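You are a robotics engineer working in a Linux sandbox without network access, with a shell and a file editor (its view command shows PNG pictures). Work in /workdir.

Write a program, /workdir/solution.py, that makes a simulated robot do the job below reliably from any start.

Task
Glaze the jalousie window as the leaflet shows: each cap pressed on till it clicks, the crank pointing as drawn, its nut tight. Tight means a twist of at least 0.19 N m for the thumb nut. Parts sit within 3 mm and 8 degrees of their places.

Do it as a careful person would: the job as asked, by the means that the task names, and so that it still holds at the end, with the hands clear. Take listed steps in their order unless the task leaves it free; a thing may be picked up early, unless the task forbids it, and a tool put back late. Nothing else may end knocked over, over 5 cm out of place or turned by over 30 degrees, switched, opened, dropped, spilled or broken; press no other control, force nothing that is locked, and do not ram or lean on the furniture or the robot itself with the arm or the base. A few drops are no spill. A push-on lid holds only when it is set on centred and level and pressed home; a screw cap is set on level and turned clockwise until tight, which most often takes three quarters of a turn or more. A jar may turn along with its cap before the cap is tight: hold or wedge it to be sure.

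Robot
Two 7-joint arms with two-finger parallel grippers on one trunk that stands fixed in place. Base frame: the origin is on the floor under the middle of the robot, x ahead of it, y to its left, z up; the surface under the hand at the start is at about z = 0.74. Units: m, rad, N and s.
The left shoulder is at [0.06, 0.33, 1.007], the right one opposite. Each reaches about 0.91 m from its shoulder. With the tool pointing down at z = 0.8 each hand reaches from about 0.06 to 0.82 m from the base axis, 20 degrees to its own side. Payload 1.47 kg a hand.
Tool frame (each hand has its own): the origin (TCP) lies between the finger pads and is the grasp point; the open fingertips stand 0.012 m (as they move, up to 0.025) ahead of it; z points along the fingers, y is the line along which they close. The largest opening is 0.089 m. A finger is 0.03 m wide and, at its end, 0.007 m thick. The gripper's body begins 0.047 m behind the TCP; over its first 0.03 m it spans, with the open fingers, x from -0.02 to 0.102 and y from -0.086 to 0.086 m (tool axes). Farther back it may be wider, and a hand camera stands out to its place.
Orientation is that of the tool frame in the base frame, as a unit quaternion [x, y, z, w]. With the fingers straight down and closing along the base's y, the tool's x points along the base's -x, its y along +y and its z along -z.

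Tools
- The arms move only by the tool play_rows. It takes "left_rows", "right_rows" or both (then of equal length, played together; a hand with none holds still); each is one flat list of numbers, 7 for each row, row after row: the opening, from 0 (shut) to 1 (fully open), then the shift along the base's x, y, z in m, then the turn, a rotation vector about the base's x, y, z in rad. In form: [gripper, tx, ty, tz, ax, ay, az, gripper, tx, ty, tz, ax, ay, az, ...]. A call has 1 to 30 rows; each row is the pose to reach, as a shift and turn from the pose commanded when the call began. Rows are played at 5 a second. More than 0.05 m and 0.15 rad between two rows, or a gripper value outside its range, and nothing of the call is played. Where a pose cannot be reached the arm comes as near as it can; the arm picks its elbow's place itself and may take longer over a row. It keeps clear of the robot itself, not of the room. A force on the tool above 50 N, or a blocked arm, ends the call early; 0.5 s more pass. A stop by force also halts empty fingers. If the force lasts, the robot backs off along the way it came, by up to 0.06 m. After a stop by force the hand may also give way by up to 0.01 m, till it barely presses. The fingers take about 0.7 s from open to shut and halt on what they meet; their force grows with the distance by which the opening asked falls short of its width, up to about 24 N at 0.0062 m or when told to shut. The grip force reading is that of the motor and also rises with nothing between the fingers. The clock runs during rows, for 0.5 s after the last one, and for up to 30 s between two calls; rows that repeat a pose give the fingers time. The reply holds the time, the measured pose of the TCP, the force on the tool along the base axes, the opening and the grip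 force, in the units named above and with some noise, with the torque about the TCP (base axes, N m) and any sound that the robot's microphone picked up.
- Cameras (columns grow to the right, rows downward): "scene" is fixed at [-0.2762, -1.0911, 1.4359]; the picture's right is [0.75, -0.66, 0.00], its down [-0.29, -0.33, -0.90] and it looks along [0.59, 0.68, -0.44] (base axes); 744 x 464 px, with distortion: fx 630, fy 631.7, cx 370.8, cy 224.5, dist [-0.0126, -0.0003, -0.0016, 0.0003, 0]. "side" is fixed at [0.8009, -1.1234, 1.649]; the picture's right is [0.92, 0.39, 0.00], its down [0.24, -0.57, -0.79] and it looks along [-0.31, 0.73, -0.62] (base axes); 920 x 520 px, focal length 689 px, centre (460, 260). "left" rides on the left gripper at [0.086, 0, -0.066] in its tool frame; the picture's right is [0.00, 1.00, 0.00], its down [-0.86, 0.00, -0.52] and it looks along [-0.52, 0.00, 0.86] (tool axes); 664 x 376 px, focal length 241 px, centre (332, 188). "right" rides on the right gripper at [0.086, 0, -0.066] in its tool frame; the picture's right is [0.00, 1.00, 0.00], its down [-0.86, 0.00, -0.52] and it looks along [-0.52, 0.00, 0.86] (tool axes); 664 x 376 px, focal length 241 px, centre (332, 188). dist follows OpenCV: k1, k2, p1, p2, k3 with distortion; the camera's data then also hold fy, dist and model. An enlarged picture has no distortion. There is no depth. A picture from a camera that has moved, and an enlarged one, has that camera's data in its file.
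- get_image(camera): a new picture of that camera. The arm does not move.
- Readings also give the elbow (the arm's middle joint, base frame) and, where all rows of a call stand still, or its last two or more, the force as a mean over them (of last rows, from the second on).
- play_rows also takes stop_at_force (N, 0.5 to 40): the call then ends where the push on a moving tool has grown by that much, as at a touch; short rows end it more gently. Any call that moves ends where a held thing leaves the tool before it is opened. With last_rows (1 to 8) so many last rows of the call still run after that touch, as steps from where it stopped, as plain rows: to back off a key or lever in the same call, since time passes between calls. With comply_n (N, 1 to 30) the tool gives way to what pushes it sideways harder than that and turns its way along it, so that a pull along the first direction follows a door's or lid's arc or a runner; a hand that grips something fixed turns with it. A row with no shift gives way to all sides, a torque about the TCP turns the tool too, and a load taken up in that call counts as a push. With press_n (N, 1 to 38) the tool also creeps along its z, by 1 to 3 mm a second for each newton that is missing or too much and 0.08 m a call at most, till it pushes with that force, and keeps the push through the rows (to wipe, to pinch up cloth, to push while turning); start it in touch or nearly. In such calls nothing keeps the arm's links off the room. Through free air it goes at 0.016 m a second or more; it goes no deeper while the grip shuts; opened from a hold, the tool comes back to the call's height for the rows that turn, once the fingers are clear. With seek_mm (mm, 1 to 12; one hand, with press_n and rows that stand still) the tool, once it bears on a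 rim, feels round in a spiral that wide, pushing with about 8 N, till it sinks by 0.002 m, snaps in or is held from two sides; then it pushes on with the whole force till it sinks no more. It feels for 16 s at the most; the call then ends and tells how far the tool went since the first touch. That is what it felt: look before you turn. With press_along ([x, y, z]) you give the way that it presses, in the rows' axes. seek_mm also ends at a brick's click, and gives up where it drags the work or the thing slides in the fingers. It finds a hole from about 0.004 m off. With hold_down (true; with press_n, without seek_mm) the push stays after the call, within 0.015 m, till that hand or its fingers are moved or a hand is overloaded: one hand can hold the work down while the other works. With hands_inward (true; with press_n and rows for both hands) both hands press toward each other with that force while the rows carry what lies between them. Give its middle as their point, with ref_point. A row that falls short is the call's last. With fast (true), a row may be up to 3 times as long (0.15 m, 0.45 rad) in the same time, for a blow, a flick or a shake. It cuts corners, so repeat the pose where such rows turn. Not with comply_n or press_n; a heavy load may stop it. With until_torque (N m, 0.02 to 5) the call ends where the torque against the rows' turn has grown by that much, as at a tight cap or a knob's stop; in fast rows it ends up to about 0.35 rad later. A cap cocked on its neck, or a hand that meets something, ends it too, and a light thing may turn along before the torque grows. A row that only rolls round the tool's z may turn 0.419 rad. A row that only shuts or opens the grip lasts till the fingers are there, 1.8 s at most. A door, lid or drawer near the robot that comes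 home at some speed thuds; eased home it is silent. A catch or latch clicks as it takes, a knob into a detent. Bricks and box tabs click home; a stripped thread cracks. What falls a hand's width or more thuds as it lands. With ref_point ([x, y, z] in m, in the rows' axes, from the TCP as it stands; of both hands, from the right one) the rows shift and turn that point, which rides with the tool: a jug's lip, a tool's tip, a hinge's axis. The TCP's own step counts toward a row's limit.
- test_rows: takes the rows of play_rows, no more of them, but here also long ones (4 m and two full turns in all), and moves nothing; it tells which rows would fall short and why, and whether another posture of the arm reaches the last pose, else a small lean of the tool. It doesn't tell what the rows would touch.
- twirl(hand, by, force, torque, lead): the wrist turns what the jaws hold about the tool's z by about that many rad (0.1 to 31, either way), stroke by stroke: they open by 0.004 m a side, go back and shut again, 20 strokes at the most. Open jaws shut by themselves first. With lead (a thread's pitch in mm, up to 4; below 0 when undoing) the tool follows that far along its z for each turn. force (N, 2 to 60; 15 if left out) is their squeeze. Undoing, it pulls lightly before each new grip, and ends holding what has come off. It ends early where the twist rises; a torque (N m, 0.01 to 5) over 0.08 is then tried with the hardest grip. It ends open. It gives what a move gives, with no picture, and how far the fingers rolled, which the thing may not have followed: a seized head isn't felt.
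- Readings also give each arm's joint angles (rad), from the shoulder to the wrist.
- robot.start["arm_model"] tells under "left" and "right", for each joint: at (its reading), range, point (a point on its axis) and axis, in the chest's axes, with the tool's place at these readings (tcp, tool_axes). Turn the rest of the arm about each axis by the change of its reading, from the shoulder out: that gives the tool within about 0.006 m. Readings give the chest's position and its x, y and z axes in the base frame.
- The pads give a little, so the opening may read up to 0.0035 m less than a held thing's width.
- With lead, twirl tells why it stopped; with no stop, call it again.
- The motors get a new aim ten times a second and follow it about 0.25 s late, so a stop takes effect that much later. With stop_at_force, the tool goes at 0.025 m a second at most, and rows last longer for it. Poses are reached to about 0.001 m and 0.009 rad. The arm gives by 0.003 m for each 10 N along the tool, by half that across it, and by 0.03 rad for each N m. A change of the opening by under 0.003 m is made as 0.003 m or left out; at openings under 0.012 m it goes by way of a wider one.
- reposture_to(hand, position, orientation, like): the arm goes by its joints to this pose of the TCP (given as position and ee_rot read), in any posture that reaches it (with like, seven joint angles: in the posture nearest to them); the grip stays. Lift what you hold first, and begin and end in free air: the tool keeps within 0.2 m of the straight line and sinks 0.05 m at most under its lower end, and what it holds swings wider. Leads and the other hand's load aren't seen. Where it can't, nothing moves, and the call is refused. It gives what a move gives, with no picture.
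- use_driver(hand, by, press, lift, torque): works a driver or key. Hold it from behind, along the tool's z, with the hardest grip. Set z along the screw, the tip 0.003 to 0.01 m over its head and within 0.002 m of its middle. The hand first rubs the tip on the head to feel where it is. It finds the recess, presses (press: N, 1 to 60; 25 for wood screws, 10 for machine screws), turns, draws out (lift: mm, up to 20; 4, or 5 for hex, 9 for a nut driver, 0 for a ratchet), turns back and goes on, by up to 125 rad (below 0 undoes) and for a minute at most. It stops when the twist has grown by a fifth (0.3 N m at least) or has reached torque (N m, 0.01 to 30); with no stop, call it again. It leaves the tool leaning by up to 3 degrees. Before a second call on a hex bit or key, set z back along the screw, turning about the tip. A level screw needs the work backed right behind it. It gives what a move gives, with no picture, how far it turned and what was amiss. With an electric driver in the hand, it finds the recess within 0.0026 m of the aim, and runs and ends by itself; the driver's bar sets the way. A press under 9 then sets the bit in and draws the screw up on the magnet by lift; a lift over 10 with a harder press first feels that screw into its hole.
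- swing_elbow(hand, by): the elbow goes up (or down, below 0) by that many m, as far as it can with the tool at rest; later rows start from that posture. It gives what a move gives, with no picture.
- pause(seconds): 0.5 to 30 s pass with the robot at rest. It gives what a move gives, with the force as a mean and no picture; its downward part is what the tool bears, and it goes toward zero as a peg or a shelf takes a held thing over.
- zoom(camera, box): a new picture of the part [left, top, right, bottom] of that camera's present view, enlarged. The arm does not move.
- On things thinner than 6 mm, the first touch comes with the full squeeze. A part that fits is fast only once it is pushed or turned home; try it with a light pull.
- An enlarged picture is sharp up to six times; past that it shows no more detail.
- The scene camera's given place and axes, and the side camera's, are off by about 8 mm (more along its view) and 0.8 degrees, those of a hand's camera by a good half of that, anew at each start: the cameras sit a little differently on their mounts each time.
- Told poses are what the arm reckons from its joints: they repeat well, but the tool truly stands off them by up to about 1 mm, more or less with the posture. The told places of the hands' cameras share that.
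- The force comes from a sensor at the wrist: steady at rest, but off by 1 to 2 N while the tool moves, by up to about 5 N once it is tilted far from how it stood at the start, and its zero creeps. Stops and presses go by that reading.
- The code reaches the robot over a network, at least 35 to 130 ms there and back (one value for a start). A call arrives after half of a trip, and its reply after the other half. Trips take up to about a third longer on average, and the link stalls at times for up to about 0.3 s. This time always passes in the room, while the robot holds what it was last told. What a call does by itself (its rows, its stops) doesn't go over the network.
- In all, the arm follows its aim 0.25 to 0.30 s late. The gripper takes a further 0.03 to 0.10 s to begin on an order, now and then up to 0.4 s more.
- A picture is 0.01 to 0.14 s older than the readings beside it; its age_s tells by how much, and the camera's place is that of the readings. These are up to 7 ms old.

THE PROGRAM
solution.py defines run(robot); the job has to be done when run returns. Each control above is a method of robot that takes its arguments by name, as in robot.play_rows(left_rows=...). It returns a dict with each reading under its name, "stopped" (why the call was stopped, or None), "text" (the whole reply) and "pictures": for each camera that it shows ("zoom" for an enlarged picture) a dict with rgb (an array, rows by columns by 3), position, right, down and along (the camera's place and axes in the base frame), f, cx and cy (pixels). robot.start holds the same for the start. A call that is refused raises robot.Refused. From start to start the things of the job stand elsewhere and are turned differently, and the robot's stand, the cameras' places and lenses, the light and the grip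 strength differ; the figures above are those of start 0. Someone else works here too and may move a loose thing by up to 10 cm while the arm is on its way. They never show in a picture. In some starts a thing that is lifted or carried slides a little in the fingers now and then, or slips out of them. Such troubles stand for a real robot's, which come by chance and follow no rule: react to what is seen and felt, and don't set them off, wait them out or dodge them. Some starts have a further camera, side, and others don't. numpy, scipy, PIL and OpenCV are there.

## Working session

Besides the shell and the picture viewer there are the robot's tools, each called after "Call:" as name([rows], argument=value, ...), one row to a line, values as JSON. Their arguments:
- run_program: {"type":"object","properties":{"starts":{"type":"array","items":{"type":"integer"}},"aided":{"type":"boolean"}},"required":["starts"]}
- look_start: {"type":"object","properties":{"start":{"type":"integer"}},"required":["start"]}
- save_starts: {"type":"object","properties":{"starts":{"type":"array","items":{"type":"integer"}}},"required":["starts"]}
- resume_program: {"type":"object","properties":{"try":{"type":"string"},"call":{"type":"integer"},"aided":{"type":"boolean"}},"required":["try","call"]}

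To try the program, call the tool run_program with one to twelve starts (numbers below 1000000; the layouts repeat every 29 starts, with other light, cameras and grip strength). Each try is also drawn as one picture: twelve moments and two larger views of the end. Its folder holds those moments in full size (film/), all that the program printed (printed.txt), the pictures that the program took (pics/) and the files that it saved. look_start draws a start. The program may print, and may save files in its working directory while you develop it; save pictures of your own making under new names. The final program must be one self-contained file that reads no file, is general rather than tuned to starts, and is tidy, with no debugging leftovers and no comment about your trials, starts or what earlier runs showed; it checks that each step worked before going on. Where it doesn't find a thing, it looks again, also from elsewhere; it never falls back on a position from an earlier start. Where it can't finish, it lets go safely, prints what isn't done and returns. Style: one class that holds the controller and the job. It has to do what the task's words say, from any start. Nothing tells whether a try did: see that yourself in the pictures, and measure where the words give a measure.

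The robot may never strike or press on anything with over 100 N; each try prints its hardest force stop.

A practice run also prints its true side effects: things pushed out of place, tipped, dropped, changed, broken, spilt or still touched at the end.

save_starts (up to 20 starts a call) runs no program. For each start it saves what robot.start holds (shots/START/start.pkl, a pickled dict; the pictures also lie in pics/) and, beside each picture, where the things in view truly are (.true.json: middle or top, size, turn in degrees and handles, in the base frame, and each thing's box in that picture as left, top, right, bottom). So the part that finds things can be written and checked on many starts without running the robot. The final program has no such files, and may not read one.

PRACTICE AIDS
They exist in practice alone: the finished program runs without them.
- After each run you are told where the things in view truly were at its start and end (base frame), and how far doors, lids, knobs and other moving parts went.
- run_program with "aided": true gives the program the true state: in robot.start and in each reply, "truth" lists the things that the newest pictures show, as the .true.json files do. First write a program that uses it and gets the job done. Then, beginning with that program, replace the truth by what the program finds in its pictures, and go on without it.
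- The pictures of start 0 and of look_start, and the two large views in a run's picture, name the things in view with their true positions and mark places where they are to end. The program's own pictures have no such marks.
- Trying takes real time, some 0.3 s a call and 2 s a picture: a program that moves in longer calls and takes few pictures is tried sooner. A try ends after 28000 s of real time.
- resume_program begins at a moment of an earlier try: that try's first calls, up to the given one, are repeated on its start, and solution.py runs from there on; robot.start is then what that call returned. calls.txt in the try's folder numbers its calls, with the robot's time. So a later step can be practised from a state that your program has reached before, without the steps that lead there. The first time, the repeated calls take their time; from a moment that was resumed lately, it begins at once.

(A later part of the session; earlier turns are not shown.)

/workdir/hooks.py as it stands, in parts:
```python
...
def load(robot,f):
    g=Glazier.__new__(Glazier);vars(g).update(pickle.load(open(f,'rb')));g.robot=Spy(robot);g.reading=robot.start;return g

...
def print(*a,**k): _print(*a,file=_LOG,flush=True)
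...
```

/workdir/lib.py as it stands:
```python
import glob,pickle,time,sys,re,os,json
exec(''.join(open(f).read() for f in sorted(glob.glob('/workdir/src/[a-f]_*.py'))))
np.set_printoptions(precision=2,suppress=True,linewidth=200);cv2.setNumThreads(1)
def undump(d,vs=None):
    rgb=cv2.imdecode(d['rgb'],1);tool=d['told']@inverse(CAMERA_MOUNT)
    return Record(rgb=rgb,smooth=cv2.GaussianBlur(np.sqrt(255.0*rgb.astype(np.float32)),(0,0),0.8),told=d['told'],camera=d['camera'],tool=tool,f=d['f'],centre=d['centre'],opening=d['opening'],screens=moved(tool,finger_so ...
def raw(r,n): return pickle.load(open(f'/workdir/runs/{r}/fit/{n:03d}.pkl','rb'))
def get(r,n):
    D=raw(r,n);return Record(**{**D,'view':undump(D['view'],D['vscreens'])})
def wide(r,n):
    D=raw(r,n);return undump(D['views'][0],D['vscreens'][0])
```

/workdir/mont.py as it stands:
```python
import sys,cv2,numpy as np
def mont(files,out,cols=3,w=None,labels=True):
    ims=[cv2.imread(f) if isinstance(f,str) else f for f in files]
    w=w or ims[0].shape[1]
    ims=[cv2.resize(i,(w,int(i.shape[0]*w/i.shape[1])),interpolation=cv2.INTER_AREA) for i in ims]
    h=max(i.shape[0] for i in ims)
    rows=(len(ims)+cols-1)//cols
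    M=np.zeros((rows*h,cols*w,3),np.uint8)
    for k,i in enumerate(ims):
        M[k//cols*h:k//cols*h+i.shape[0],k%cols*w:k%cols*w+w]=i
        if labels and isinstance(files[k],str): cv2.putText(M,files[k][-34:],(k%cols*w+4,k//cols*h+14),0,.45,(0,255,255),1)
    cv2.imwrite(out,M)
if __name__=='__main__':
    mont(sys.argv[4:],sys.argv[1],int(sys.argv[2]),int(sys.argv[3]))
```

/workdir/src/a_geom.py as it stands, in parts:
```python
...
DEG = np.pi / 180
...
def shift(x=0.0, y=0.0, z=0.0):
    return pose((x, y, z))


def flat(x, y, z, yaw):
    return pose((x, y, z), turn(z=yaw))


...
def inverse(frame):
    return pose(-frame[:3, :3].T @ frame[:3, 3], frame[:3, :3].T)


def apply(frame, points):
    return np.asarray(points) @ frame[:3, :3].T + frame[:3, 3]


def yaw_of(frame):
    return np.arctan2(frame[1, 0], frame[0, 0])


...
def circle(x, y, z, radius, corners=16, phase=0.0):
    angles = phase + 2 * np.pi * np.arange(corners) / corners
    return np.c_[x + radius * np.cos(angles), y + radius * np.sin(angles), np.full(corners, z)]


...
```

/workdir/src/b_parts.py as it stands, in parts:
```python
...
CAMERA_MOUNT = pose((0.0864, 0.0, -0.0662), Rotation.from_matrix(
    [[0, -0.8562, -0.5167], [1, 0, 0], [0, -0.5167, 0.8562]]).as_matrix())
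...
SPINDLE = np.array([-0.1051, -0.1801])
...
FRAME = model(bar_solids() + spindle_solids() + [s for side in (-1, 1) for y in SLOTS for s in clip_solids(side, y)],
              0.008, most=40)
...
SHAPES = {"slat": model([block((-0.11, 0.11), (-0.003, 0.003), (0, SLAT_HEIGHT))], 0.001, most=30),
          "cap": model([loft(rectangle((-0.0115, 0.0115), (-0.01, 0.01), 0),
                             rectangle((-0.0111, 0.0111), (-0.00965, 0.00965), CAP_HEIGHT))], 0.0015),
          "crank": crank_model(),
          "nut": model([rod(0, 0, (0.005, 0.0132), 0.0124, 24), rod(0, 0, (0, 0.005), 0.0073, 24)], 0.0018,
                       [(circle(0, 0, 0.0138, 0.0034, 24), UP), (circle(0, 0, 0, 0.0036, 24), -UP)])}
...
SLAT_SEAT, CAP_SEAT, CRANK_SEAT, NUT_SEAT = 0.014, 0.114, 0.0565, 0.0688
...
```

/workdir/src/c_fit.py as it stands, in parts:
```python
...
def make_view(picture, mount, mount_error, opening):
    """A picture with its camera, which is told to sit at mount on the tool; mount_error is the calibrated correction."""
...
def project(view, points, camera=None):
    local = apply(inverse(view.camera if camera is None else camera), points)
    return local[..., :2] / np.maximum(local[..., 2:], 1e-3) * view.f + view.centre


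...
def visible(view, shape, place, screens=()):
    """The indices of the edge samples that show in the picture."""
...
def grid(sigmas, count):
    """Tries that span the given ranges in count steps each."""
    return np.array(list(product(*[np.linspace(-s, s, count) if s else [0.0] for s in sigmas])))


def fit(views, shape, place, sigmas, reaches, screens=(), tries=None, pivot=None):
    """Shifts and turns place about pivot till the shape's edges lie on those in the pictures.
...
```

Call:
run_program(starts=[15,16,17,18,19,20,21,22,23,24,25,26])

```text
start 15: the program ran to its end; ended at 578 s after 316 calls; force stops 0; side effects: none; picture: runs/053_start15/film.png
truly, at the start (base frame, m): green slat middle [0.704, 0.321, 0.798], turned -83.0 degrees; green slat middle [0.713, 0.241, 0.798], turned -83.0 degrees; frosted slat middle [0.699, 0.36, 0.798], turned -83.0 degrees; frosted slat middle [0.709, 0.281, 0.798], turned -83.0 degrees; window crank middle [0.635, -0.478, 0.757], turned -99.0 degrees; clip cap middle [0.692, -0.112, 0.748], turned 4.0 degrees; clip cap middle [0.651, -0.154, 0.748], turned 152.0 degrees; clip cap middle [0.762, -0.073, 0.748], turned -150.0 degrees; clip cap middle [0.693, -0.467, 0.748], turned -58.0 degrees; clip cap middle [0.577, -0.098, 0.748], turned 75.0 degrees; clip cap middle [0.764, -0.198, 0.748], turned 54.0 degrees; clip cap middle [0.67, -0.592, 0.748], turned -129.0 degrees; clip cap middle [0.746, -0.411, 0.748], turned -176.0 degrees; thumb nut middle [0.627, -0.374, 0.747], turned 32.0 degrees
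truly, at the end (base frame, m): green slat middle [0.704, 0.321, 0.798], turned -83.0 degrees; green slat middle [0.713, 0.241, 0.798], turned -83.0 degrees; frosted slat middle [0.699, 0.36, 0.798], turned -83.0 degrees; frosted slat middle [0.709, 0.281, 0.798], turned -83.0 degrees; window crank middle [0.635, -0.478, 0.757], turned -99.0 degrees; clip cap middle [0.52, -0.316, 0.748], turned -90.0 degrees; clip cap middle [0.58, -0.315, 0.748], turned -180.0 degrees; clip cap middle [0.762, -0.073, 0.748], turned -150.0 degrees; clip cap middle [0.693, -0.467, 0.748], turned -58.0 degrees; clip cap middle [0.641, -0.316, 0.748], turned 90.0 degrees; clip cap middle [0.786, -0.288, 0.748], turned 54.0 degrees; clip cap middle [0.67, -0.592, 0.748], turned -129.0 degrees; clip cap middle [0.746, -0.411, 0.748], turned -176.0 degrees; thumb nut middle [0.627, -0.374, 0.747], turned 32.0 degrees
clearing the frame: the cap slipped from the fingers
clearing the frame: no part that is needed is in sight and in reach
clearing the frame: no part that is needed is in sight and in reach
clearing the frame: no part that is needed is in sight and in reach
clearing the frame: no part that is needed is in sight and in reach
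clearing the frame: no part that is needed is in sight and in reach
clearing the frame: no part that is needed is in sight and in reach
clearing the frame: no part that is needed is in sight and in reach
Not done: clearing the frame, slat 1, slat 2, slat 3, slat 4, far cap 1, far cap 2, far cap 3, far cap 4, near cap 1, near cap 2, near cap 3, near cap 4, the crank, the thumb nut

start 16: the program ran to its end; ended at 831 s after 568 calls; force stops 0; side effects: none; picture: runs/053_start16/film.png
truly, at the start (base frame, m): green slat middle [0.52, 0.3, 0.798], turned -82.0 degrees; green slat middle [0.531, 0.221, 0.798], turned -82.0 degrees; frosted slat middle [0.514, 0.34, 0.798], turned -82.0 degrees; frosted slat middle [0.526, 0.261, 0.798], turned -82.0 degrees; window crank middle [0.781, -0.451, 0.757], turned 95.0 degrees; clip cap middle [0.442, -0.386, 0.748], turned 43.0 degrees; clip cap middle [0.499, -0.124, 0.748], turned 177.0 degrees; clip cap middle [0.571, -0.013, 0.748], turned -110.0 degrees; clip cap middle [0.619, -0.334, 0.748], turned 148.0 degrees; clip cap middle [0.723, -0.364, 0.748], turned 3.0 degrees; clip cap middle [0.44, -0.182, 0.748], turned 44.0 degrees; clip cap middle [0.559, -0.389, 0.748], turned -8.0 degrees; clip cap middle [0.535, -0.214, 0.748], turned 173.0 degrees; thumb nut middle [0.455, -0.449, 0.747], turned 120.0 degrees; slat holder middle [0.523, 0.28, 0.76], turned -82.0 degrees
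truly, at the end (base frame, m): green slat middle [0.516, 0.021, 0.804], turned -90.0 degrees; green slat middle [0.515, 0.11, 0.804], turned -90.0 degrees; frosted slat middle [0.516, -0.156, 0.804], turned -90.0 degrees; frosted slat middle [0.515, -0.068, 0.804], turned -90.0 degrees; window crank middle [0.433, -0.253, 0.813], turned -38.0 degrees; clip cap middle [0.621, 0.11, 0.863], turned -90.0 degrees; clip cap middle [0.621, -0.157, 0.863], turned 90.0 degrees; clip cap middle [0.409, -0.157, 0.863], turned 90.0 degrees; clip cap middle [0.621, -0.068, 0.863], turned 90.0 degrees; clip cap middle [0.621, 0.021, 0.863], turned -90.0 degrees; clip cap middle [0.409, -0.068, 0.863], turned -91.0 degrees; clip cap middle [0.409, 0.11, 0.863], turned -90.0 degrees; clip cap middle [0.409, 0.021, 0.863], turned 90.0 degrees; thumb nut middle [0.41, -0.235, 0.815], turned 101.0 degrees; slat holder middle [0.523, 0.281, 0.76], turned -82.0 degrees
clearing the frame: a cap is no longer where it lay
The window is glazed.

start 17: the program ran to its end; ended at 721 s after 520 calls; force stops 0; side effects: none; picture: runs/053_start17/film.png
truly, at the start (base frame, m): green slat middle [0.605, 0.538, 0.798], turned -100.0 degrees; green slat middle [0.592, 0.459, 0.798], turned -100.0 degrees; frosted slat middle [0.612, 0.577, 0.798], turned -100.0 degrees; frosted slat middle [0.598, 0.498, 0.798], turned -100.0 degrees; window crank middle [0.496, -0.248, 0.757], turned 57.0 degrees; clip cap middle [0.828, -0.266, 0.748], turned -14.0 degrees; clip cap middle [0.606, 0.069, 0.748], turned -47.0 degrees; clip cap middle [0.691, -0.222, 0.748], turned 134.0 degrees; clip cap middle [0.726, -0.129, 0.748], turned 121.0 degrees; clip cap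 middle [0.427, -0.102, 0.748], turned 55.0 degrees; clip cap middle [0.583, -0.096, 0.748], turned 49.0 degrees; clip cap middle [0.49, -0.12, 0.748], turned -50.0 degrees; clip cap middle [0.632, -0.217, 0.748], turned 16.0 degrees; thumb nut middle [0.589, -0.31, 0.747], turned -134.0 degrees; slat holder middle [0.602, 0.518, 0.76], turned -100.0 degrees
truly, at the end (base frame, m): green slat middle [0.566, 0.22, 0.804], turned -90.0 degrees; green slat middle [0.566, 0.309, 0.804], turned -90.0 degrees; frosted slat middle [0.565, 0.042, 0.804], turned -90.0 degrees; frosted slat middle [0.565, 0.131, 0.804], turned -90.0 degrees; window crank middle [0.485, -0.05, 0.813], turned -30.0 degrees; clip cap middle [0.671, 0.043, 0.863], turned 90.0 degrees; clip cap middle [0.459, 0.31, 0.863], turned -90.0 degrees; clip cap middle [0.671, 0.132, 0.863], turned 90.0 degrees; clip cap middle [0.459, 0.221, 0.863], turned 90.0 degrees; clip cap middle [0.459, 0.132, 0.863], turned -90.0 degrees; clip cap middle [0.459, 0.043, 0.863], turned -90.0 degrees; clip cap middle [0.671, 0.221, 0.863], turned -90.0 degrees; clip cap middle [0.671, 0.31, 0.863], turned 90.0 degrees; thumb nut middle [0.46, -0.035, 0.815], turned -158.0 degrees; slat holder middle [0.602, 0.518, 0.76], turned -100.0 degrees
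the crank: the crank slipped from the fingers
The window is glazed.

start 18: the program ran to its end; ended at 821 s after 559 calls; force stops 0; side effects: none; picture: runs/053_start18/film.png
truly, at the start (base frame, m): green slat middle [0.576, 0.305, 0.798], turned -65.0 degrees; green slat middle [0.61, 0.232, 0.798], turned -65.0 degrees; frosted slat middle [0.559, 0.341, 0.798], turned -65.0 degrees; frosted slat middle [0.593, 0.268, 0.798], turned -65.0 degrees; window crank middle [0.513, -0.588, 0.757], turned -63.0 degrees; clip cap middle [0.731, -0.424, 0.748], turned -169.0 degrees; clip cap middle [0.463, -0.087, 0.748], turned 111.0 degrees; clip cap middle [0.549, -0.315, 0.748], turned 176.0 degrees; clip cap middle [0.638, -0.288, 0.748], turned 75.0 degrees; clip cap middle [0.623, -0.337, 0.748], turned -2.0 degrees; clip cap middle [0.577, -0.206, 0.748], turned 52.0 degrees; clip cap middle [0.515, -0.119, 0.748], turned 96.0 degrees; clip cap middle [0.72, -0.236, 0.748], turned -160.0 degrees; thumb nut middle [0.405, -0.32, 0.747], turned -31.0 degrees; slat holder middle [0.584, 0.286, 0.76], turned -65.0 degrees
truly, at the end (base frame, m): green slat middle [0.515, 0.021, 0.804], turned -90.0 degrees; green slat middle [0.515, 0.109, 0.804], turned -90.0 degrees; frosted slat middle [0.516, -0.158, 0.804], turned -90.0 degrees; frosted slat middle [0.515, -0.069, 0.804], turned -90.0 degrees; window crank middle [0.435, -0.25, 0.813], turned -31.0 degrees; clip cap middle [0.621, 0.021, 0.863], turned -90.0 degrees; clip cap middle [0.409, -0.068, 0.863], turned 89.0 degrees; clip cap middle [0.621, 0.11, 0.863], turned 89.0 degrees; clip cap middle [0.409, -0.157, 0.863], turned -89.0 degrees; clip cap middle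 [0.621, -0.068, 0.863], turned -90.0 degrees; clip cap middle [0.409, 0.11, 0.863], turned -90.0 degrees; clip cap middle [0.409, 0.021, 0.863], turned 90.0 degrees; clip cap middle [0.621, -0.157, 0.863], turned 90.0 degrees; thumb nut middle [0.41, -0.235, 0.815], turned -49.0 degrees
The window is glazed.

start 19: the program ran to its end; ended at 908 s after 593 calls; force stops 0; side effects: none; picture: runs/053_start19/film.png
truly, at the start (base frame, m): green slat middle [0.508, 0.828, 0.798], turned -102.0 degrees; green slat middle [0.491, 0.75, 0.798], turned -102.0 degrees; frosted slat middle [0.516, 0.867, 0.798], turned -102.0 degrees; frosted slat middle [0.499, 0.789, 0.798], turned -102.0 degrees; window crank middle [0.544, 0.012, 0.757], turned 142.0 degrees; clip cap middle [0.562, 0.304, 0.748], turned -1.0 degrees; clip cap middle [0.641, -0.044, 0.748], turned 8.0 degrees; clip cap middle [0.447, -0.035, 0.748], turned -122.0 degrees; clip cap middle [0.604, 0.168, 0.748], turned -99.0 degrees; clip cap middle [0.427, 0.455, 0.748], turned 100.0 degrees; clip cap middle [0.418, 0.066, 0.748], turned -73.0 degrees; clip cap middle [0.335, 0.053, 0.748], turned -111.0 degrees; clip cap middle [0.566, 0.418, 0.748], turned 108.0 degrees; thumb nut middle [0.622, 0.25, 0.747], turned 63.0 degrees; leaflet middle [0.733, 0.517, 0.873], turned -91.0 degrees; slat holder middle [0.503, 0.809, 0.76], turned -102.0 degrees
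truly, at the end (base frame, m): green slat middle [0.416, 0.522, 0.804], turned -90.0 degrees; green slat middle [0.415, 0.61, 0.804], turned -90.0 degrees; frosted slat middle [0.416, 0.343, 0.804], turned -90.0 degrees; frosted slat middle [0.415, 0.433, 0.804], turned -90.0 degrees; window crank middle [0.335, 0.251, 0.813], turned -30.0 degrees; clip cap middle [0.521, 0.432, 0.863], turned -90.0 degrees; clip cap middle [0.521, 0.521, 0.863], turned 90.0 degrees; clip cap middle [0.309, 0.61, 0.863], turned 90.0 degrees; clip cap middle [0.309, 0.521, 0.863], turned -90.0 degrees; clip cap middle [0.309, 0.343, 0.863], turned 90.0 degrees; clip cap middle [0.521, 0.61, 0.863], turned -91.0 degrees; clip cap middle [0.521, 0.343, 0.863], turned -90.0 degrees; clip cap middle [0.309, 0.432, 0.863], turned 90.0 degrees; thumb nut middle [0.31, 0.265, 0.815], turned 136.0 degrees; leaflet middle [0.733, 0.517, 0.873], turned -91.0 degrees
clearing the frame: a cap is no longer where it lay
The window is glazed.

start 20: the program ran to its end; ended at 874 s after 569 calls; force stops 0; side effects: none; picture: runs/053_start20/film.png
truly, at the start (base frame, m): green slat middle [0.353, 0.371, 0.798], turned -87.0 degrees; green slat middle [0.357, 0.291, 0.798], turned -87.0 degrees; frosted slat middle [0.351, 0.411, 0.798], turned -87.0 degrees; frosted slat middle [0.355, 0.331, 0.798], turned -87.0 degrees; window crank middle [0.616, -0.094, 0.757], turned 93.0 degrees; clip cap middle [0.406, 0.041, 0.748], turned -145.0 degrees; clip cap middle [0.494, -0.076, 0.748], turned 121.0 degrees; clip cap middle [0.464, -0.359, 0.748], turned 15.0 degrees; clip cap middle [0.342, -0.254, 0.748], turned 65.0 degrees; clip cap middle [0.598, -0.172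, 0.748], turned 33.0 degrees; clip cap middle [0.631, -0.384, 0.748], turned -178.0 degrees; clip cap middle [0.443, -0.297, 0.748], turned -142.0 degrees; clip cap middle [0.396, -0.128, 0.748], turned 63.0 degrees; thumb nut middle [0.633, -0.325, 0.747], turned -164.0 degrees; slat holder middle [0.354, 0.351, 0.76], turned -87.0 degrees
truly, at the end (base frame, m): green slat middle [0.415, 0.121, 0.804], turned -90.0 degrees; green slat middle [0.416, 0.209, 0.804], turned -90.0 degrees; frosted slat middle [0.416, -0.057, 0.804], turned -90.0 degrees; frosted slat middle [0.415, 0.032, 0.804], turned -90.0 degrees; window crank middle [0.335, -0.15, 0.813], turned -31.0 degrees; clip cap middle [0.309, -0.057, 0.863], turned 90.0 degrees; clip cap middle [0.309, 0.21, 0.863], turned 89.0 degrees; clip cap middle [0.521, 0.121, 0.863], turned 90.0 degrees; clip cap middle [0.521, 0.21, 0.863], turned -90.0 degrees; clip cap middle [0.521, -0.057, 0.863], turned -90.0 degrees; clip cap middle [0.521, 0.032, 0.863], turned 90.0 degrees; clip cap middle [0.309, 0.032, 0.863], turned 90.0 degrees; clip cap middle [0.309, 0.121, 0.863], turned -90.0 degrees; thumb nut middle [0.31, -0.135, 0.815], turned 177.0 degrees; slat holder middle [0.354, 0.351, 0.76], turned -87.0 degrees
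near cap 1: the right hand does not reach where it should
The window is glazed.

start 21: the program ran to its end; ended at 818 s after 568 calls; force stops 0; side effects: none; picture: runs/053_start21/film.png
truly, at the start (base frame, m): green slat middle [0.638, 0.465, 0.798], turned -62.0 degrees; green slat middle [0.675, 0.394, 0.798], turned -62.0 degrees; frosted slat middle [0.619, 0.5, 0.798], turned -62.0 degrees; frosted slat middle [0.656, 0.429, 0.798], turned -62.0 degrees; window crank middle [0.76, -0.061, 0.757], turned 130.0 degrees; clip cap middle [0.607, -0.007, 0.748], turned 109.0 degrees; clip cap middle [0.754, -0.204, 0.748], turned -85.0 degrees; clip cap middle [0.614, -0.192, 0.748], turned -137.0 degrees; clip cap middle [0.736, -0.291, 0.748], turned 151.0 degrees; clip cap middle [0.629, -0.267, 0.748], turned -16.0 degrees; clip cap middle [0.473, -0.164, 0.748], turned 106.0 degrees; clip cap middle [0.493, -0.019, 0.748], turned -150.0 degrees; clip cap middle [0.748, -0.168, 0.748], turned -92.0 degrees; thumb nut middle [0.547, -0.017, 0.747], turned 50.0 degrees
truly, at the end (base frame, m): green slat middle [0.566, 0.171, 0.804], turned -90.0 degrees; green slat middle [0.566, 0.26, 0.804], turned -90.0 degrees; frosted slat middle [0.565, -0.007, 0.804], turned -90.0 degrees; frosted slat middle [0.565, 0.081, 0.804], turned -90.0 degrees; window crank middle [0.485, -0.1, 0.813], turned -31.0 degrees; clip cap middle [0.671, -0.007, 0.863], turned 90.0 degrees; clip cap middle [0.459, 0.082, 0.863], turned -90.0 degrees; clip cap middle [0.671, 0.26, 0.863], turned -90.0 degrees; clip cap middle [0.671, 0.171, 0.863], turned 90.0 degrees; clip cap middle [0.671, 0.082, 0.863], turned -90.0 degrees; clip cap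 middle [0.459, -0.007, 0.863], turned 89.0 degrees; clip cap middle [0.459, 0.26, 0.863], turned 90.0 degrees; clip cap middle [0.459, 0.171, 0.863], turned -90.0 degrees; thumb nut middle [0.46, -0.085, 0.815], turned -62.0 degrees; slat holder middle [0.646, 0.449, 0.76], turned -62.0 degrees
The window is glazed.

start 22: the program ran to its end; ended at 731 s after 506 calls; force stops 0; side effects: none; picture: runs/053_start22/film.png
truly, at the start (base frame, m): green slat middle [0.628, 0.371, 0.798], turned -99.0 degrees; green slat middle [0.615, 0.292, 0.798], turned -99.0 degrees; frosted slat middle [0.634, 0.411, 0.798], turned -99.0 degrees; frosted slat middle [0.622, 0.332, 0.798], turned -99.0 degrees; window crank middle [0.589, -0.377, 0.757], turned -32.0 degrees; clip cap middle [0.479, -0.418, 0.748], turned -121.0 degrees; clip cap middle [0.594, -0.204, 0.748], turned 26.0 degrees; clip cap middle [0.494, -0.214, 0.748], turned 51.0 degrees; clip cap middle [0.735, -0.425, 0.748], turned 55.0 degrees; clip cap middle [0.468, -0.034, 0.748], turned 109.0 degrees; clip cap middle [0.6, -0.296, 0.748], turned -171.0 degrees; clip cap middle [0.573, -0.063, 0.748], turned 17.0 degrees; clip cap middle [0.659, -0.432, 0.748], turned -158.0 degrees; thumb nut middle [0.477, 0.02, 0.747], turned -117.0 degrees; slat holder middle [0.625, 0.351, 0.76], turned -99.0 degrees
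truly, at the end (base frame, m): green slat middle [0.516, 0.12, 0.804], turned -90.0 degrees; green slat middle [0.516, 0.211, 0.804], turned -90.0 degrees; frosted slat middle [0.516, -0.056, 0.804], turned -90.0 degrees; frosted slat middle [0.515, 0.033, 0.804], turned -90.0 degrees; window crank middle [0.435, -0.15, 0.813], turned -30.0 degrees; clip cap middle [0.409, 0.121, 0.863], turned 90.0 degrees; clip cap middle [0.409, -0.057, 0.863], turned -91.0 degrees; clip cap middle [0.409, 0.032, 0.863], turned -90.0 degrees; clip cap middle [0.621, 0.121, 0.863], turned 89.0 degrees; clip cap middle [0.621, -0.057, 0.863], turned 90.0 degrees; clip cap middle [0.621, 0.21, 0.863], turned -90.0 degrees; clip cap middle [0.409, 0.21, 0.863], turned 90.0 degrees; clip cap middle [0.621, 0.032, 0.863], turned -90.0 degrees; thumb nut middle [0.41, -0.135, 0.815], turned -127.0 degrees; slat holder middle [0.625, 0.351, 0.76], turned -99.0 degrees
far cap 4: a cap is no longer where it lay
The window is glazed.

start 23: the program ran to its end; ended at 870 s after 596 calls; force stops 0; side effects: none; picture: runs/053_start23/film.png
truly, at the start (base frame, m): green slat middle [0.459, 0.571, 0.798], turned -81.0 degrees; green slat middle [0.471, 0.492, 0.798], turned -81.0 degrees; frosted slat middle [0.453, 0.61, 0.798], turned -81.0 degrees; frosted slat middle [0.465, 0.531, 0.798], turned -81.0 degrees; window crank middle [0.505, 0.12, 0.757], turned -28.0 degrees; clip cap middle [0.638, 0.026, 0.748], turned -171.0 degrees; clip cap middle [0.553, -0.17, 0.748], turned 16.0 degrees; clip cap middle [0.53, 0.046, 0.748], turned -67.0 degrees; clip cap middle [0.408, -0.239, 0.748], turned 58.0 degrees; clip cap middle [0.619, 0.177,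 0.748], turned 85.0 degrees; clip cap middle [0.429, 0.016, 0.748], turned -48.0 degrees; clip cap middle [0.615, -0.182, 0.748], turned 116.0 degrees; clip cap middle [0.578, -0.274, 0.748], turned -6.0 degrees; thumb nut middle [0.322, -0.058, 0.747], turned -70.0 degrees; slat holder middle [0.462, 0.551, 0.76], turned -81.0 degrees; leaflet middle [0.807, 0.08, 0.873], turned -91.0 degrees
truly, at the end (base frame, m): green slat middle [0.466, 0.272, 0.804], turned -90.0 degrees; green slat middle [0.466, 0.36, 0.804], turned -90.0 degrees; frosted slat middle [0.466, 0.093, 0.804], turned -90.0 degrees; frosted slat middle [0.465, 0.183, 0.804], turned -90.0 degrees; window crank middle [0.385, 0.0, 0.813], turned -31.0 degrees; clip cap middle [0.359, 0.271, 0.863], turned 89.0 degrees; clip cap middle [0.359, 0.182, 0.863], turned -90.0 degrees; clip cap middle [0.571, 0.271, 0.863], turned -89.0 degrees; clip cap middle [0.571, 0.36, 0.863], turned 90.0 degrees; clip cap middle [0.571, 0.182, 0.863], turned 90.0 degrees; clip cap middle [0.359, 0.36, 0.863], turned -90.0 degrees; clip cap middle [0.359, 0.093, 0.863], turned 90.0 degrees; clip cap middle [0.571, 0.093, 0.863], turned -90.0 degrees; thumb nut middle [0.36, 0.015, 0.815], turned -81.0 degrees; slat holder middle [0.462, 0.551, 0.76], turned -82.0 degrees
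clearing the frame: the cap slipped from the fingers
the thumb nut: the fingers did not shut on the nut
The window is glazed.

start 24: the program ran to its end; ended at 866 s after 580 calls; force stops 0; side effects: none; picture: runs/053_start24/film.png
truly, at the start (base frame, m): green slat middle [0.553, 0.399, 0.798], turned -74.0 degrees; green slat middle [0.575, 0.322, 0.798], turned -74.0 degrees; frosted slat middle [0.541, 0.437, 0.798], turned -74.0 degrees; frosted slat middle [0.564, 0.36, 0.798], turned -74.0 degrees; window crank middle [0.603, -0.48, 0.757], turned -51.0 degrees; clip cap middle [0.48, 0.059, 0.748], turned 157.0 degrees; clip cap middle [0.67, -0.329, 0.748], turned 78.0 degrees; clip cap middle [0.627, 0.016, 0.748], turned 52.0 degrees; clip cap middle [0.399, -0.156, 0.748], turned 14.0 degrees; clip cap middle [0.804, -0.392, 0.748], turned -141.0 degrees; clip cap middle [0.52, -0.017, 0.748], turned -167.0 degrees; clip cap middle [0.669, -0.253, 0.748], turned 117.0 degrees; clip cap middle [0.581, -0.281, 0.748], turned 161.0 degrees; thumb nut middle [0.596, -0.096, 0.747], turned -50.0 degrees; slat holder middle [0.558, 0.38, 0.76], turned -74.0 degrees
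truly, at the end (base frame, m): green slat middle [0.566, 0.12, 0.804], turned -90.0 degrees; green slat middle [0.566, 0.21, 0.804], turned -90.0 degrees; frosted slat middle [0.565, -0.058, 0.804], turned -90.0 degrees; frosted slat middle [0.565, 0.031, 0.804], turned -90.0 degrees; window crank middle [0.485, -0.15, 0.813], turned -31.0 degrees; clip cap middle [0.459, 0.032, 0.863], turned 90.0 degrees; clip cap middle [0.671, 0.032, 0.863], turned 89.0 degrees; clip cap middle [0.671, 0.21, 0.863], turned 90.0 degrees; clip cap middle [0.459, -0.057, 0.863], turned -90.0 degrees; clip cap middle [0.459, 0.21, 0.863], turned -91.0 degrees; clip cap middle [0.459, 0.121, 0.863], turned -90.0 degrees; clip cap middle [0.671, 0.121, 0.863], turned 90.0 degrees; clip cap middle [0.671, -0.057, 0.863], turned 90.0 degrees; thumb nut middle [0.46, -0.135, 0.815], turned -122.0 degrees; slat holder middle [0.558, 0.379, 0.76], turned -74.0 degrees
clearing the frame: a nut is no longer where it lay
The window is glazed.

start 25: the program ran to its end; ended at 836 s after 578 calls; force stops 0; side effects: none; picture: runs/053_start25/film.png
truly, at the start (base frame, m): green slat middle [0.624, 0.325, 0.798], turned -83.0 degrees; green slat middle [0.634, 0.246, 0.798], turned -83.0 degrees; frosted slat middle [0.619, 0.365, 0.798], turned -83.0 degrees; frosted slat middle [0.629, 0.286, 0.798], turned -83.0 degrees; window crank middle [0.508, -0.495, 0.757], turned 83.0 degrees; clip cap middle [0.661, -0.23, 0.748], turned 150.0 degrees; clip cap middle [0.694, -0.074, 0.748], turned 162.0 degrees; clip cap middle [0.681, -0.518, 0.748], turned 101.0 degrees; clip cap middle [0.669, -0.373, 0.748], turned 63.0 degrees; clip cap middle [0.658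, 0.018, 0.748], turned 68.0 degrees; clip cap middle [0.697, -0.17, 0.748], turned 115.0 degrees; clip cap middle [0.838, -0.52, 0.748], turned -81.0 degrees; clip cap middle [0.591, -0.374, 0.748], turned -137.0 degrees; thumb nut middle [0.634, -0.152, 0.747], turned -32.0 degrees; slat holder middle [0.627, 0.305, 0.76], turned -83.0 degrees
truly, at the end (base frame, m): green slat middle [0.616, 0.02, 0.804], turned -90.0 degrees; green slat middle [0.615, 0.11, 0.804], turned -90.0 degrees; frosted slat middle [0.615, -0.157, 0.804], turned -90.0 degrees; frosted slat middle [0.615, -0.068, 0.804], turned -90.0 degrees; window crank middle [0.535, -0.25, 0.813], turned -30.0 degrees; clip cap middle [0.721, -0.157, 0.863], turned 90.0 degrees; clip cap middle [0.509, -0.068, 0.863], turned 89.0 degrees; clip cap middle [0.721, 0.021, 0.863], turned 90.0 degrees; clip cap middle [0.721, -0.068, 0.863], turned 90.0 degrees; clip cap middle [0.509, 0.021, 0.863], turned -90.0 degrees; clip cap middle [0.509, -0.157, 0.863], turned -90.0 degrees; clip cap middle [0.509, 0.11, 0.863], turned -91.0 degrees; clip cap middle [0.721, 0.11, 0.863], turned 89.0 degrees; thumb nut middle [0.51, -0.235, 0.815], turned 42.0 degrees
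The window is glazed.

start 26: the program ran to its end; ended at 763 s after 530 calls; force stops 0; side effects: none; picture: runs/053_start26/film.png
truly, at the start (base frame, m): green slat middle [0.628, 0.286, 0.798], turned -82.0 degrees; green slat middle [0.639, 0.207, 0.798], turned -82.0 degrees; frosted slat middle [0.623, 0.325, 0.798], turned -82.0 degrees; frosted slat middle [0.634, 0.246, 0.798], turned -82.0 degrees; window crank middle [0.511, -0.454, 0.757], turned 19.0 degrees; clip cap middle [0.621, -0.106, 0.748], turned 58.0 degrees; clip cap middle [0.707, -0.44, 0.748], turned -126.0 degrees; clip cap middle [0.643, -0.174, 0.748], turned -22.0 degrees; clip cap middle [0.598, -0.324, 0.748], turned -166.0 degrees; clip cap middle [0.545, -0.091, 0.748], turned -118.0 degrees; clip cap middle [0.827, -0.279, 0.748], turned 46.0 degrees; clip cap middle [0.813, -0.229, 0.748], turned -142.0 degrees; clip cap middle [0.646, -0.35, 0.748], turned -20.0 degrees; thumb nut middle [0.589, -0.401, 0.747], turned -131.0 degrees
truly, at the end (base frame, m): green slat middle [0.616, 0.022, 0.804], turned -90.0 degrees; green slat middle [0.616, 0.11, 0.804], turned -90.0 degrees; frosted slat middle [0.615, -0.157, 0.804], turned -90.0 degrees; frosted slat middle [0.615, -0.068, 0.804], turned -90.0 degrees; window crank middle [0.535, -0.25, 0.813], turned -30.0 degrees; clip cap middle [0.509, 0.11, 0.863], turned -91.0 degrees; clip cap middle [0.721, -0.068, 0.863], turned -90.0 degrees; clip cap middle [0.721, 0.11, 0.863], turned -90.0 degrees; clip cap middle [0.721, 0.021, 0.863], turned 89.0 degrees; clip cap middle [0.509, 0.021, 0.863], turned 90.0 degrees; clip cap middle [0.509, -0.157, 0.863], turned -90.0 degrees;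 clip cap middle [0.509, -0.068, 0.863], turned 90.0 degrees; clip cap middle [0.721, -0.157, 0.863], turned -90.0 degrees; thumb nut middle [0.51, -0.235, 0.815], turned -156.0 degrees
clearing the frame: a cap is no longer where it lay
The window is glazed.
```

```bash
cd /workdir; ls runs/053_start16/ runs/053_start16/film; ls runs/053_start16/pics | tail -24; tail -130 runs/053_start16/calls.txt | awk '{printf "%s %s %s | ", $1,$2,$4}'
```

```text
runs/053_start16/:
calls.txt
film
film.png
pics
printed.txt
solution.py

runs/053_start16/film:
00_0s.png
01_38s.png
02_68s.png
03_106s.png
04_153s.png
05_198s.png
06_281s.png
07_351s.png
08_483s.png
09_662s.png
10_735s.png
11_831s.png
480_right.json
480_right.png
481_zoom.json
481_zoom.png
489_zoom.json
489_zoom.png
492_zoom.json
492_zoom.png
504_right.json
504_right.png
505_zoom.json
505_zoom.png
512_zoom.json
512_zoom.png
516_zoom.json
516_zoom.png
528_right.json
528_right.png
529_zoom.json
529_zoom.png
536_zoom.json
536_zoom.png
617_zoom.json
617_zoom.png
433 640.8 get_image | 434 640.9 zoom | 435 641.9 play_rows | 436 642.8 play_rows | 437 643.6 play_rows | 438 646.8 play_rows | 439 649.2 play_rows | 440 650.2 play_rows | 441 651.0 play_rows | 442 651.0 zoom | 443 651.3 test_rows | 444 655.9 play_rows | 445 656.0 zoom | 446 656.8 play_rows | 447 659.2 play_rows | 448 660.4 play_rows | 449 662.0 play_rows | 450 662.2 test_rows | 451 666.1 play_rows | 452 670.4 play_rows | 453 670.5 get_image | 454 670.6 zoom | 455 671.7 play_rows | 456 673.3 play_rows | 457 677.8 play_rows | 458 686.8 play_rows | 459 687.8 play_rows | 460 688.6 play_rows | 461 688.7 zoom | 462 689.1 test_rows | 463 693.0 play_rows | 464 694.6 play_rows | 465 694.6 zoom | 466 695.5 play_rows | 467 697.9 play_rows | 468 699.1 play_rows | 469 699.9 play_rows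 | 470 700.0 test_rows | 471 702.6 play_rows | 472 705.4 play_rows | 473 705.5 get_image | 474 705.6 zoom | 475 706.6 play_rows | 476 707.5 play_rows | 477 708.3 play_rows | 478 711.1 play_rows | 479 712.1 play_rows | 480 712.9 play_rows | 481 712.9 zoom | 482 715.6 play_rows | 483 716.4 play_rows | 484 718.4 play_rows | 485 719.2 play_rows | 486 720.0 play_rows | 487 720.8 play_rows | 488 721.9 play_rows | 489 725.5 play_rows | 490 726.9 play_rows | 491 729.7 play_rows | 492 730.5 play_rows | 493 731.5 play_rows | 494 735.1 play_rows | 495 736.1 play_rows | 496 739.0 play_rows | 497 739.8 play_rows | 498 740.6 play_rows | 499 741.4 play_rows | 500 742.4 play_rows | 501 745.6 play_rows | 502 746.7 play_rows | 503 749.5 play_rows | 504 750.4 play_rows | 505 751.2 play_rows | 506 752.0 play_rows | 507 753.0 play_rows | 508 756.6 play_rows | 509 757.6 play_rows | 510 760.4 play_rows | 511 761.2 play_rows | 512 762.0 play_rows | 513 762.8 play_rows | 514 763.9 play_rows | 515 767.1 play_rows | 516 768.1 play_rows | 517 770.9 play_rows | 518 771.7 play_rows | 519 772.5 play_rows | 520 773.3 play_rows | 521 774.3 play_rows | 522 777.5 play_rows | 523 778.5 play_rows | 524 781.4 play_rows | 525 782.2 play_rows | 526 783.2 play_rows | 527 786.0 play_rows | 528 787.0 play_rows | 529 789.8 play_rows | 530 790.6 play_rows | 531 791.6 play_rows | 532 794.6 play_rows | 533 795.6 play_rows | 534 798.4 play_rows | 535 799.2 play_rows | 536 800.0 play_rows | 537 800.8 play_rows | 538 801.8 play_rows | 539 804.1 play_rows | 540 805.1 play_rows | 541 806.1 play_rows | 542 806.9 play_rows | 543 807.9 play_rows | 544 812.5 play_rows | 545 813.5 play_rows | 546 814.6 play_rows | 547 815.4 play_rows | 548 816.4 play_rows | 549 817.4 play_rows | 550 818.4 play_rows | 551 819.2 play_rows | 552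 820.0 play_rows | 553 820.9 play_rows | 554 821.7 play_rows | 555 822.7 play_rows | 556 823.8 play_rows | 557 824.8 play_rows | 558 825.6 play_rows | 559 825.7 zoom | 560 828.4 play_rows | 561 828.5 test_rows | 562 831.1 play_rows | 
```

View /workdir/runs/053_start15/film.png

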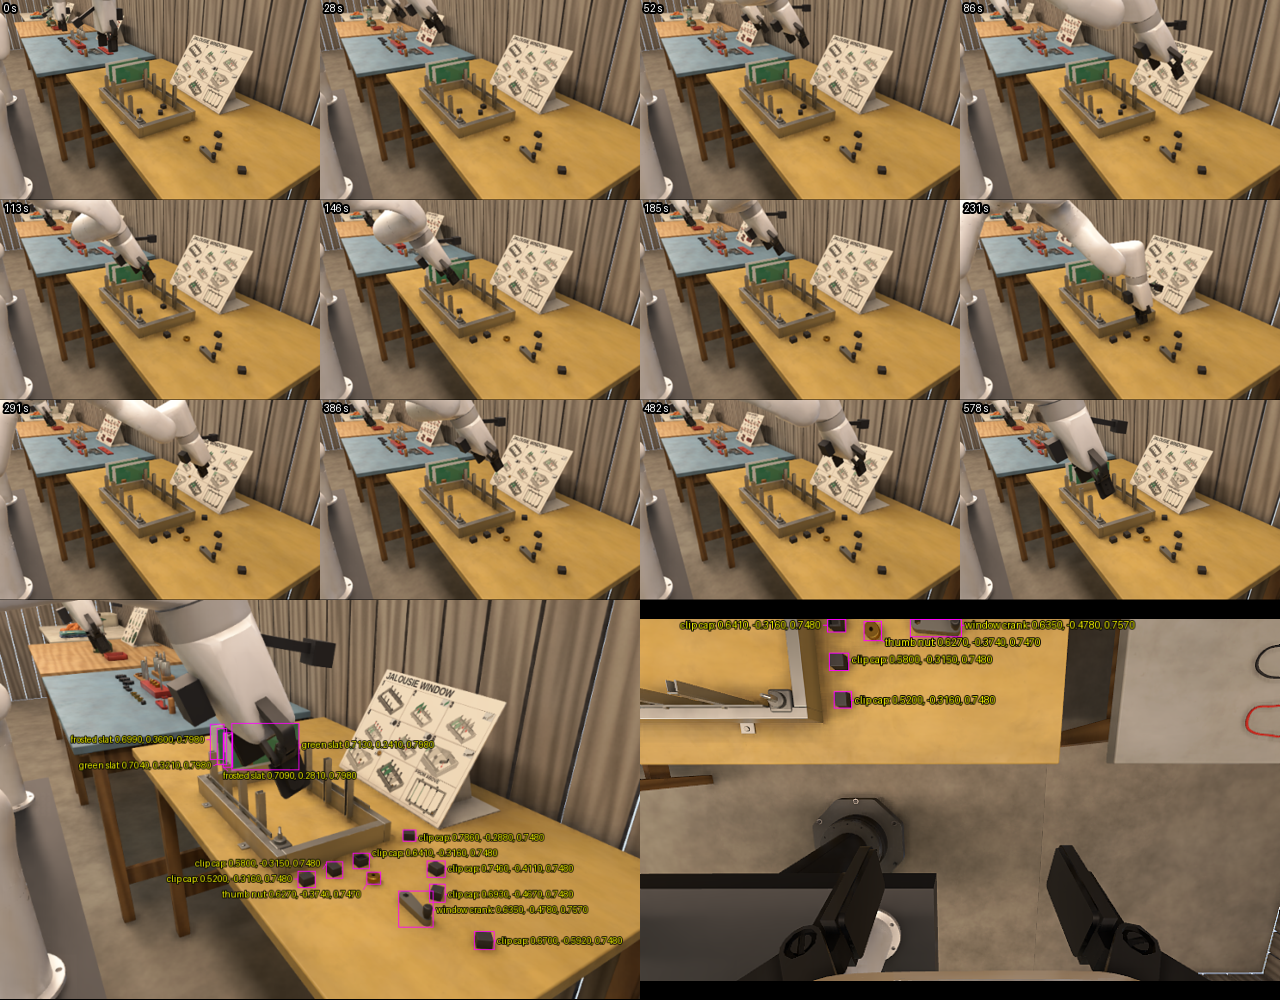

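```bash
cd /workdir; rm -f v/a.png; P=runs/053_start16/pics; python3 mont.py v/a.png 3 520 $P/505_zoom.png $P/512_zoom.png $P/516_zoom.png $P/529_zoom.png $P/536_zoom.png $P/617_zoom.png
```

```text
(no output)
```

View /workdir/v/a.png

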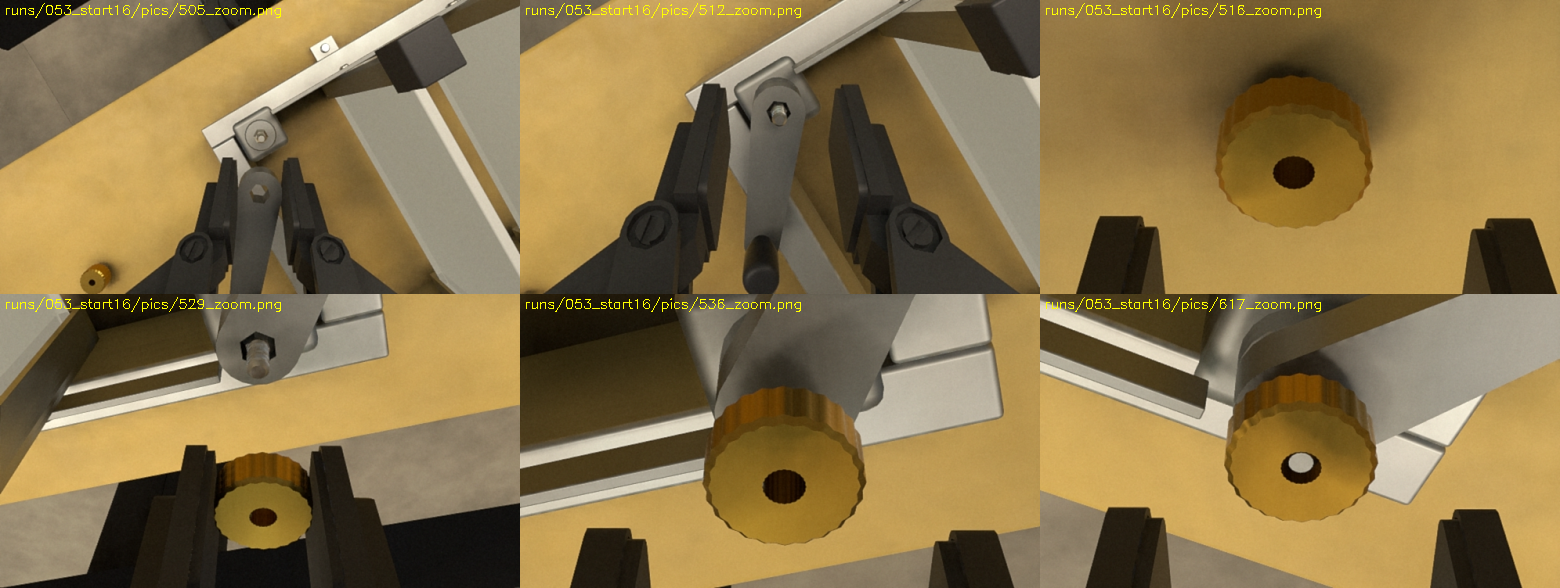

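```bash
cd /workdir; export OMP_NUM_THREADS=1 OPENBLAS_NUM_THREADS=1; cat > t57.py <<'E'
exec(open('lib.py').read())
def pic(r,n):
    j=glob.glob(f'runs/{r}/pics/{n:03d}_*.json')[0];J=json.load(open(j));return dict(J,rgb=cv2.imread(j[:-4]+'png')[...,::-1])
def over(v,items,f):
    im=v.rgb[...,::-1].copy()
    for m,T in items:
        for u in project(v,apply(T,m.points[visible(v,m,T)])): cv2.circle(im,tuple((u*16).astype(int)),12,(0,0,255),-1,cv2.LINE_AA,4)
    cv2.imwrite(f,im)
if __name__=='__main__':
  F=flat(.5152,-.0553,.74,0)
  for n,o in((512,.034),(528,.024),(529,.024),(617,.035)):
    v=make_view(pic('053_start16',n),CAMERA_MOUNT,np.zeros(6),o)
    tip=F@shift(*SPINDLE,.06)
    f=max((fit([v],FRAME,F@shift(*d),[.006,.006,.006,.01,.01,.01],(.008,.004,.002,.001),(),grid([.004,.004,.004,0,0,0],5),tip) for d in grid([.005,.005,.008],3)),key=lambda f:f.merit)
    cs=[fit([v],SHAPES['crank'],f.place@flat(*SPINDLE,CRANK_SEAT,a*DEG),[.001,.001,.003,.03,.05,.08],(.004,.002,.001),(),grid([.001,.001,.003,0,.05,.03],5)) for a in(-42,-38,-34,-30,-26)]
    print(n,round(f.merit,2),[(round(c.merit,2),round(yaw_of(inverse(f.place)@c.place)/DEG,1)) for c in cs])
    over(v,[(FRAME,f.place),(SHAPES['crank'],max(cs,key=lambda c:c.merit).place)],f'v/c{n}.png')
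E
python3 t57.py; rm -f v/a.png; python3 mont.py v/a.png 2 664 v/c512.png v/c528.png v/c529.png v/c617.png
```

```text
512 0.28 [(np.float64(0.3), np.float64(-38.0)), (np.float64(0.3), np.float64(-38.0)), (np.float64(0.18), np.float64(-36.0)), (np.float64(0.17), np.float64(-31.6)), (np.float64(0.19), np.float64(-24.7))]
528 0.19 [(np.float64(0.26), np.float64(-39.3)), (np.float64(0.42), np.float64(-37.6)), (np.float64(0.42), np.float64(-37.6)), (np.float64(0.19), np.float64(-32.6)), (np.float64(0.19), np.float64(-24.9))]
529 0.36 [(np.float64(0.51), np.float64(-40.4)), (np.float64(0.58), np.float64(-38.1)), (np.float64(0.55), np.float64(-37.0)), (np.float64(0.47), np.float64(-31.6)), (np.float64(0.44), np.float64(-27.0))]
617 0.22 [(np.float64(0.15), np.float64(-40.1)), (np.float64(0.17), np.float64(-37.3)), (np.float64(0.15), np.float64(-35.3)), (np.float64(0.13), np.float64(-30.6)), (np.float64(0.14), np.float64(-26.2))]
```

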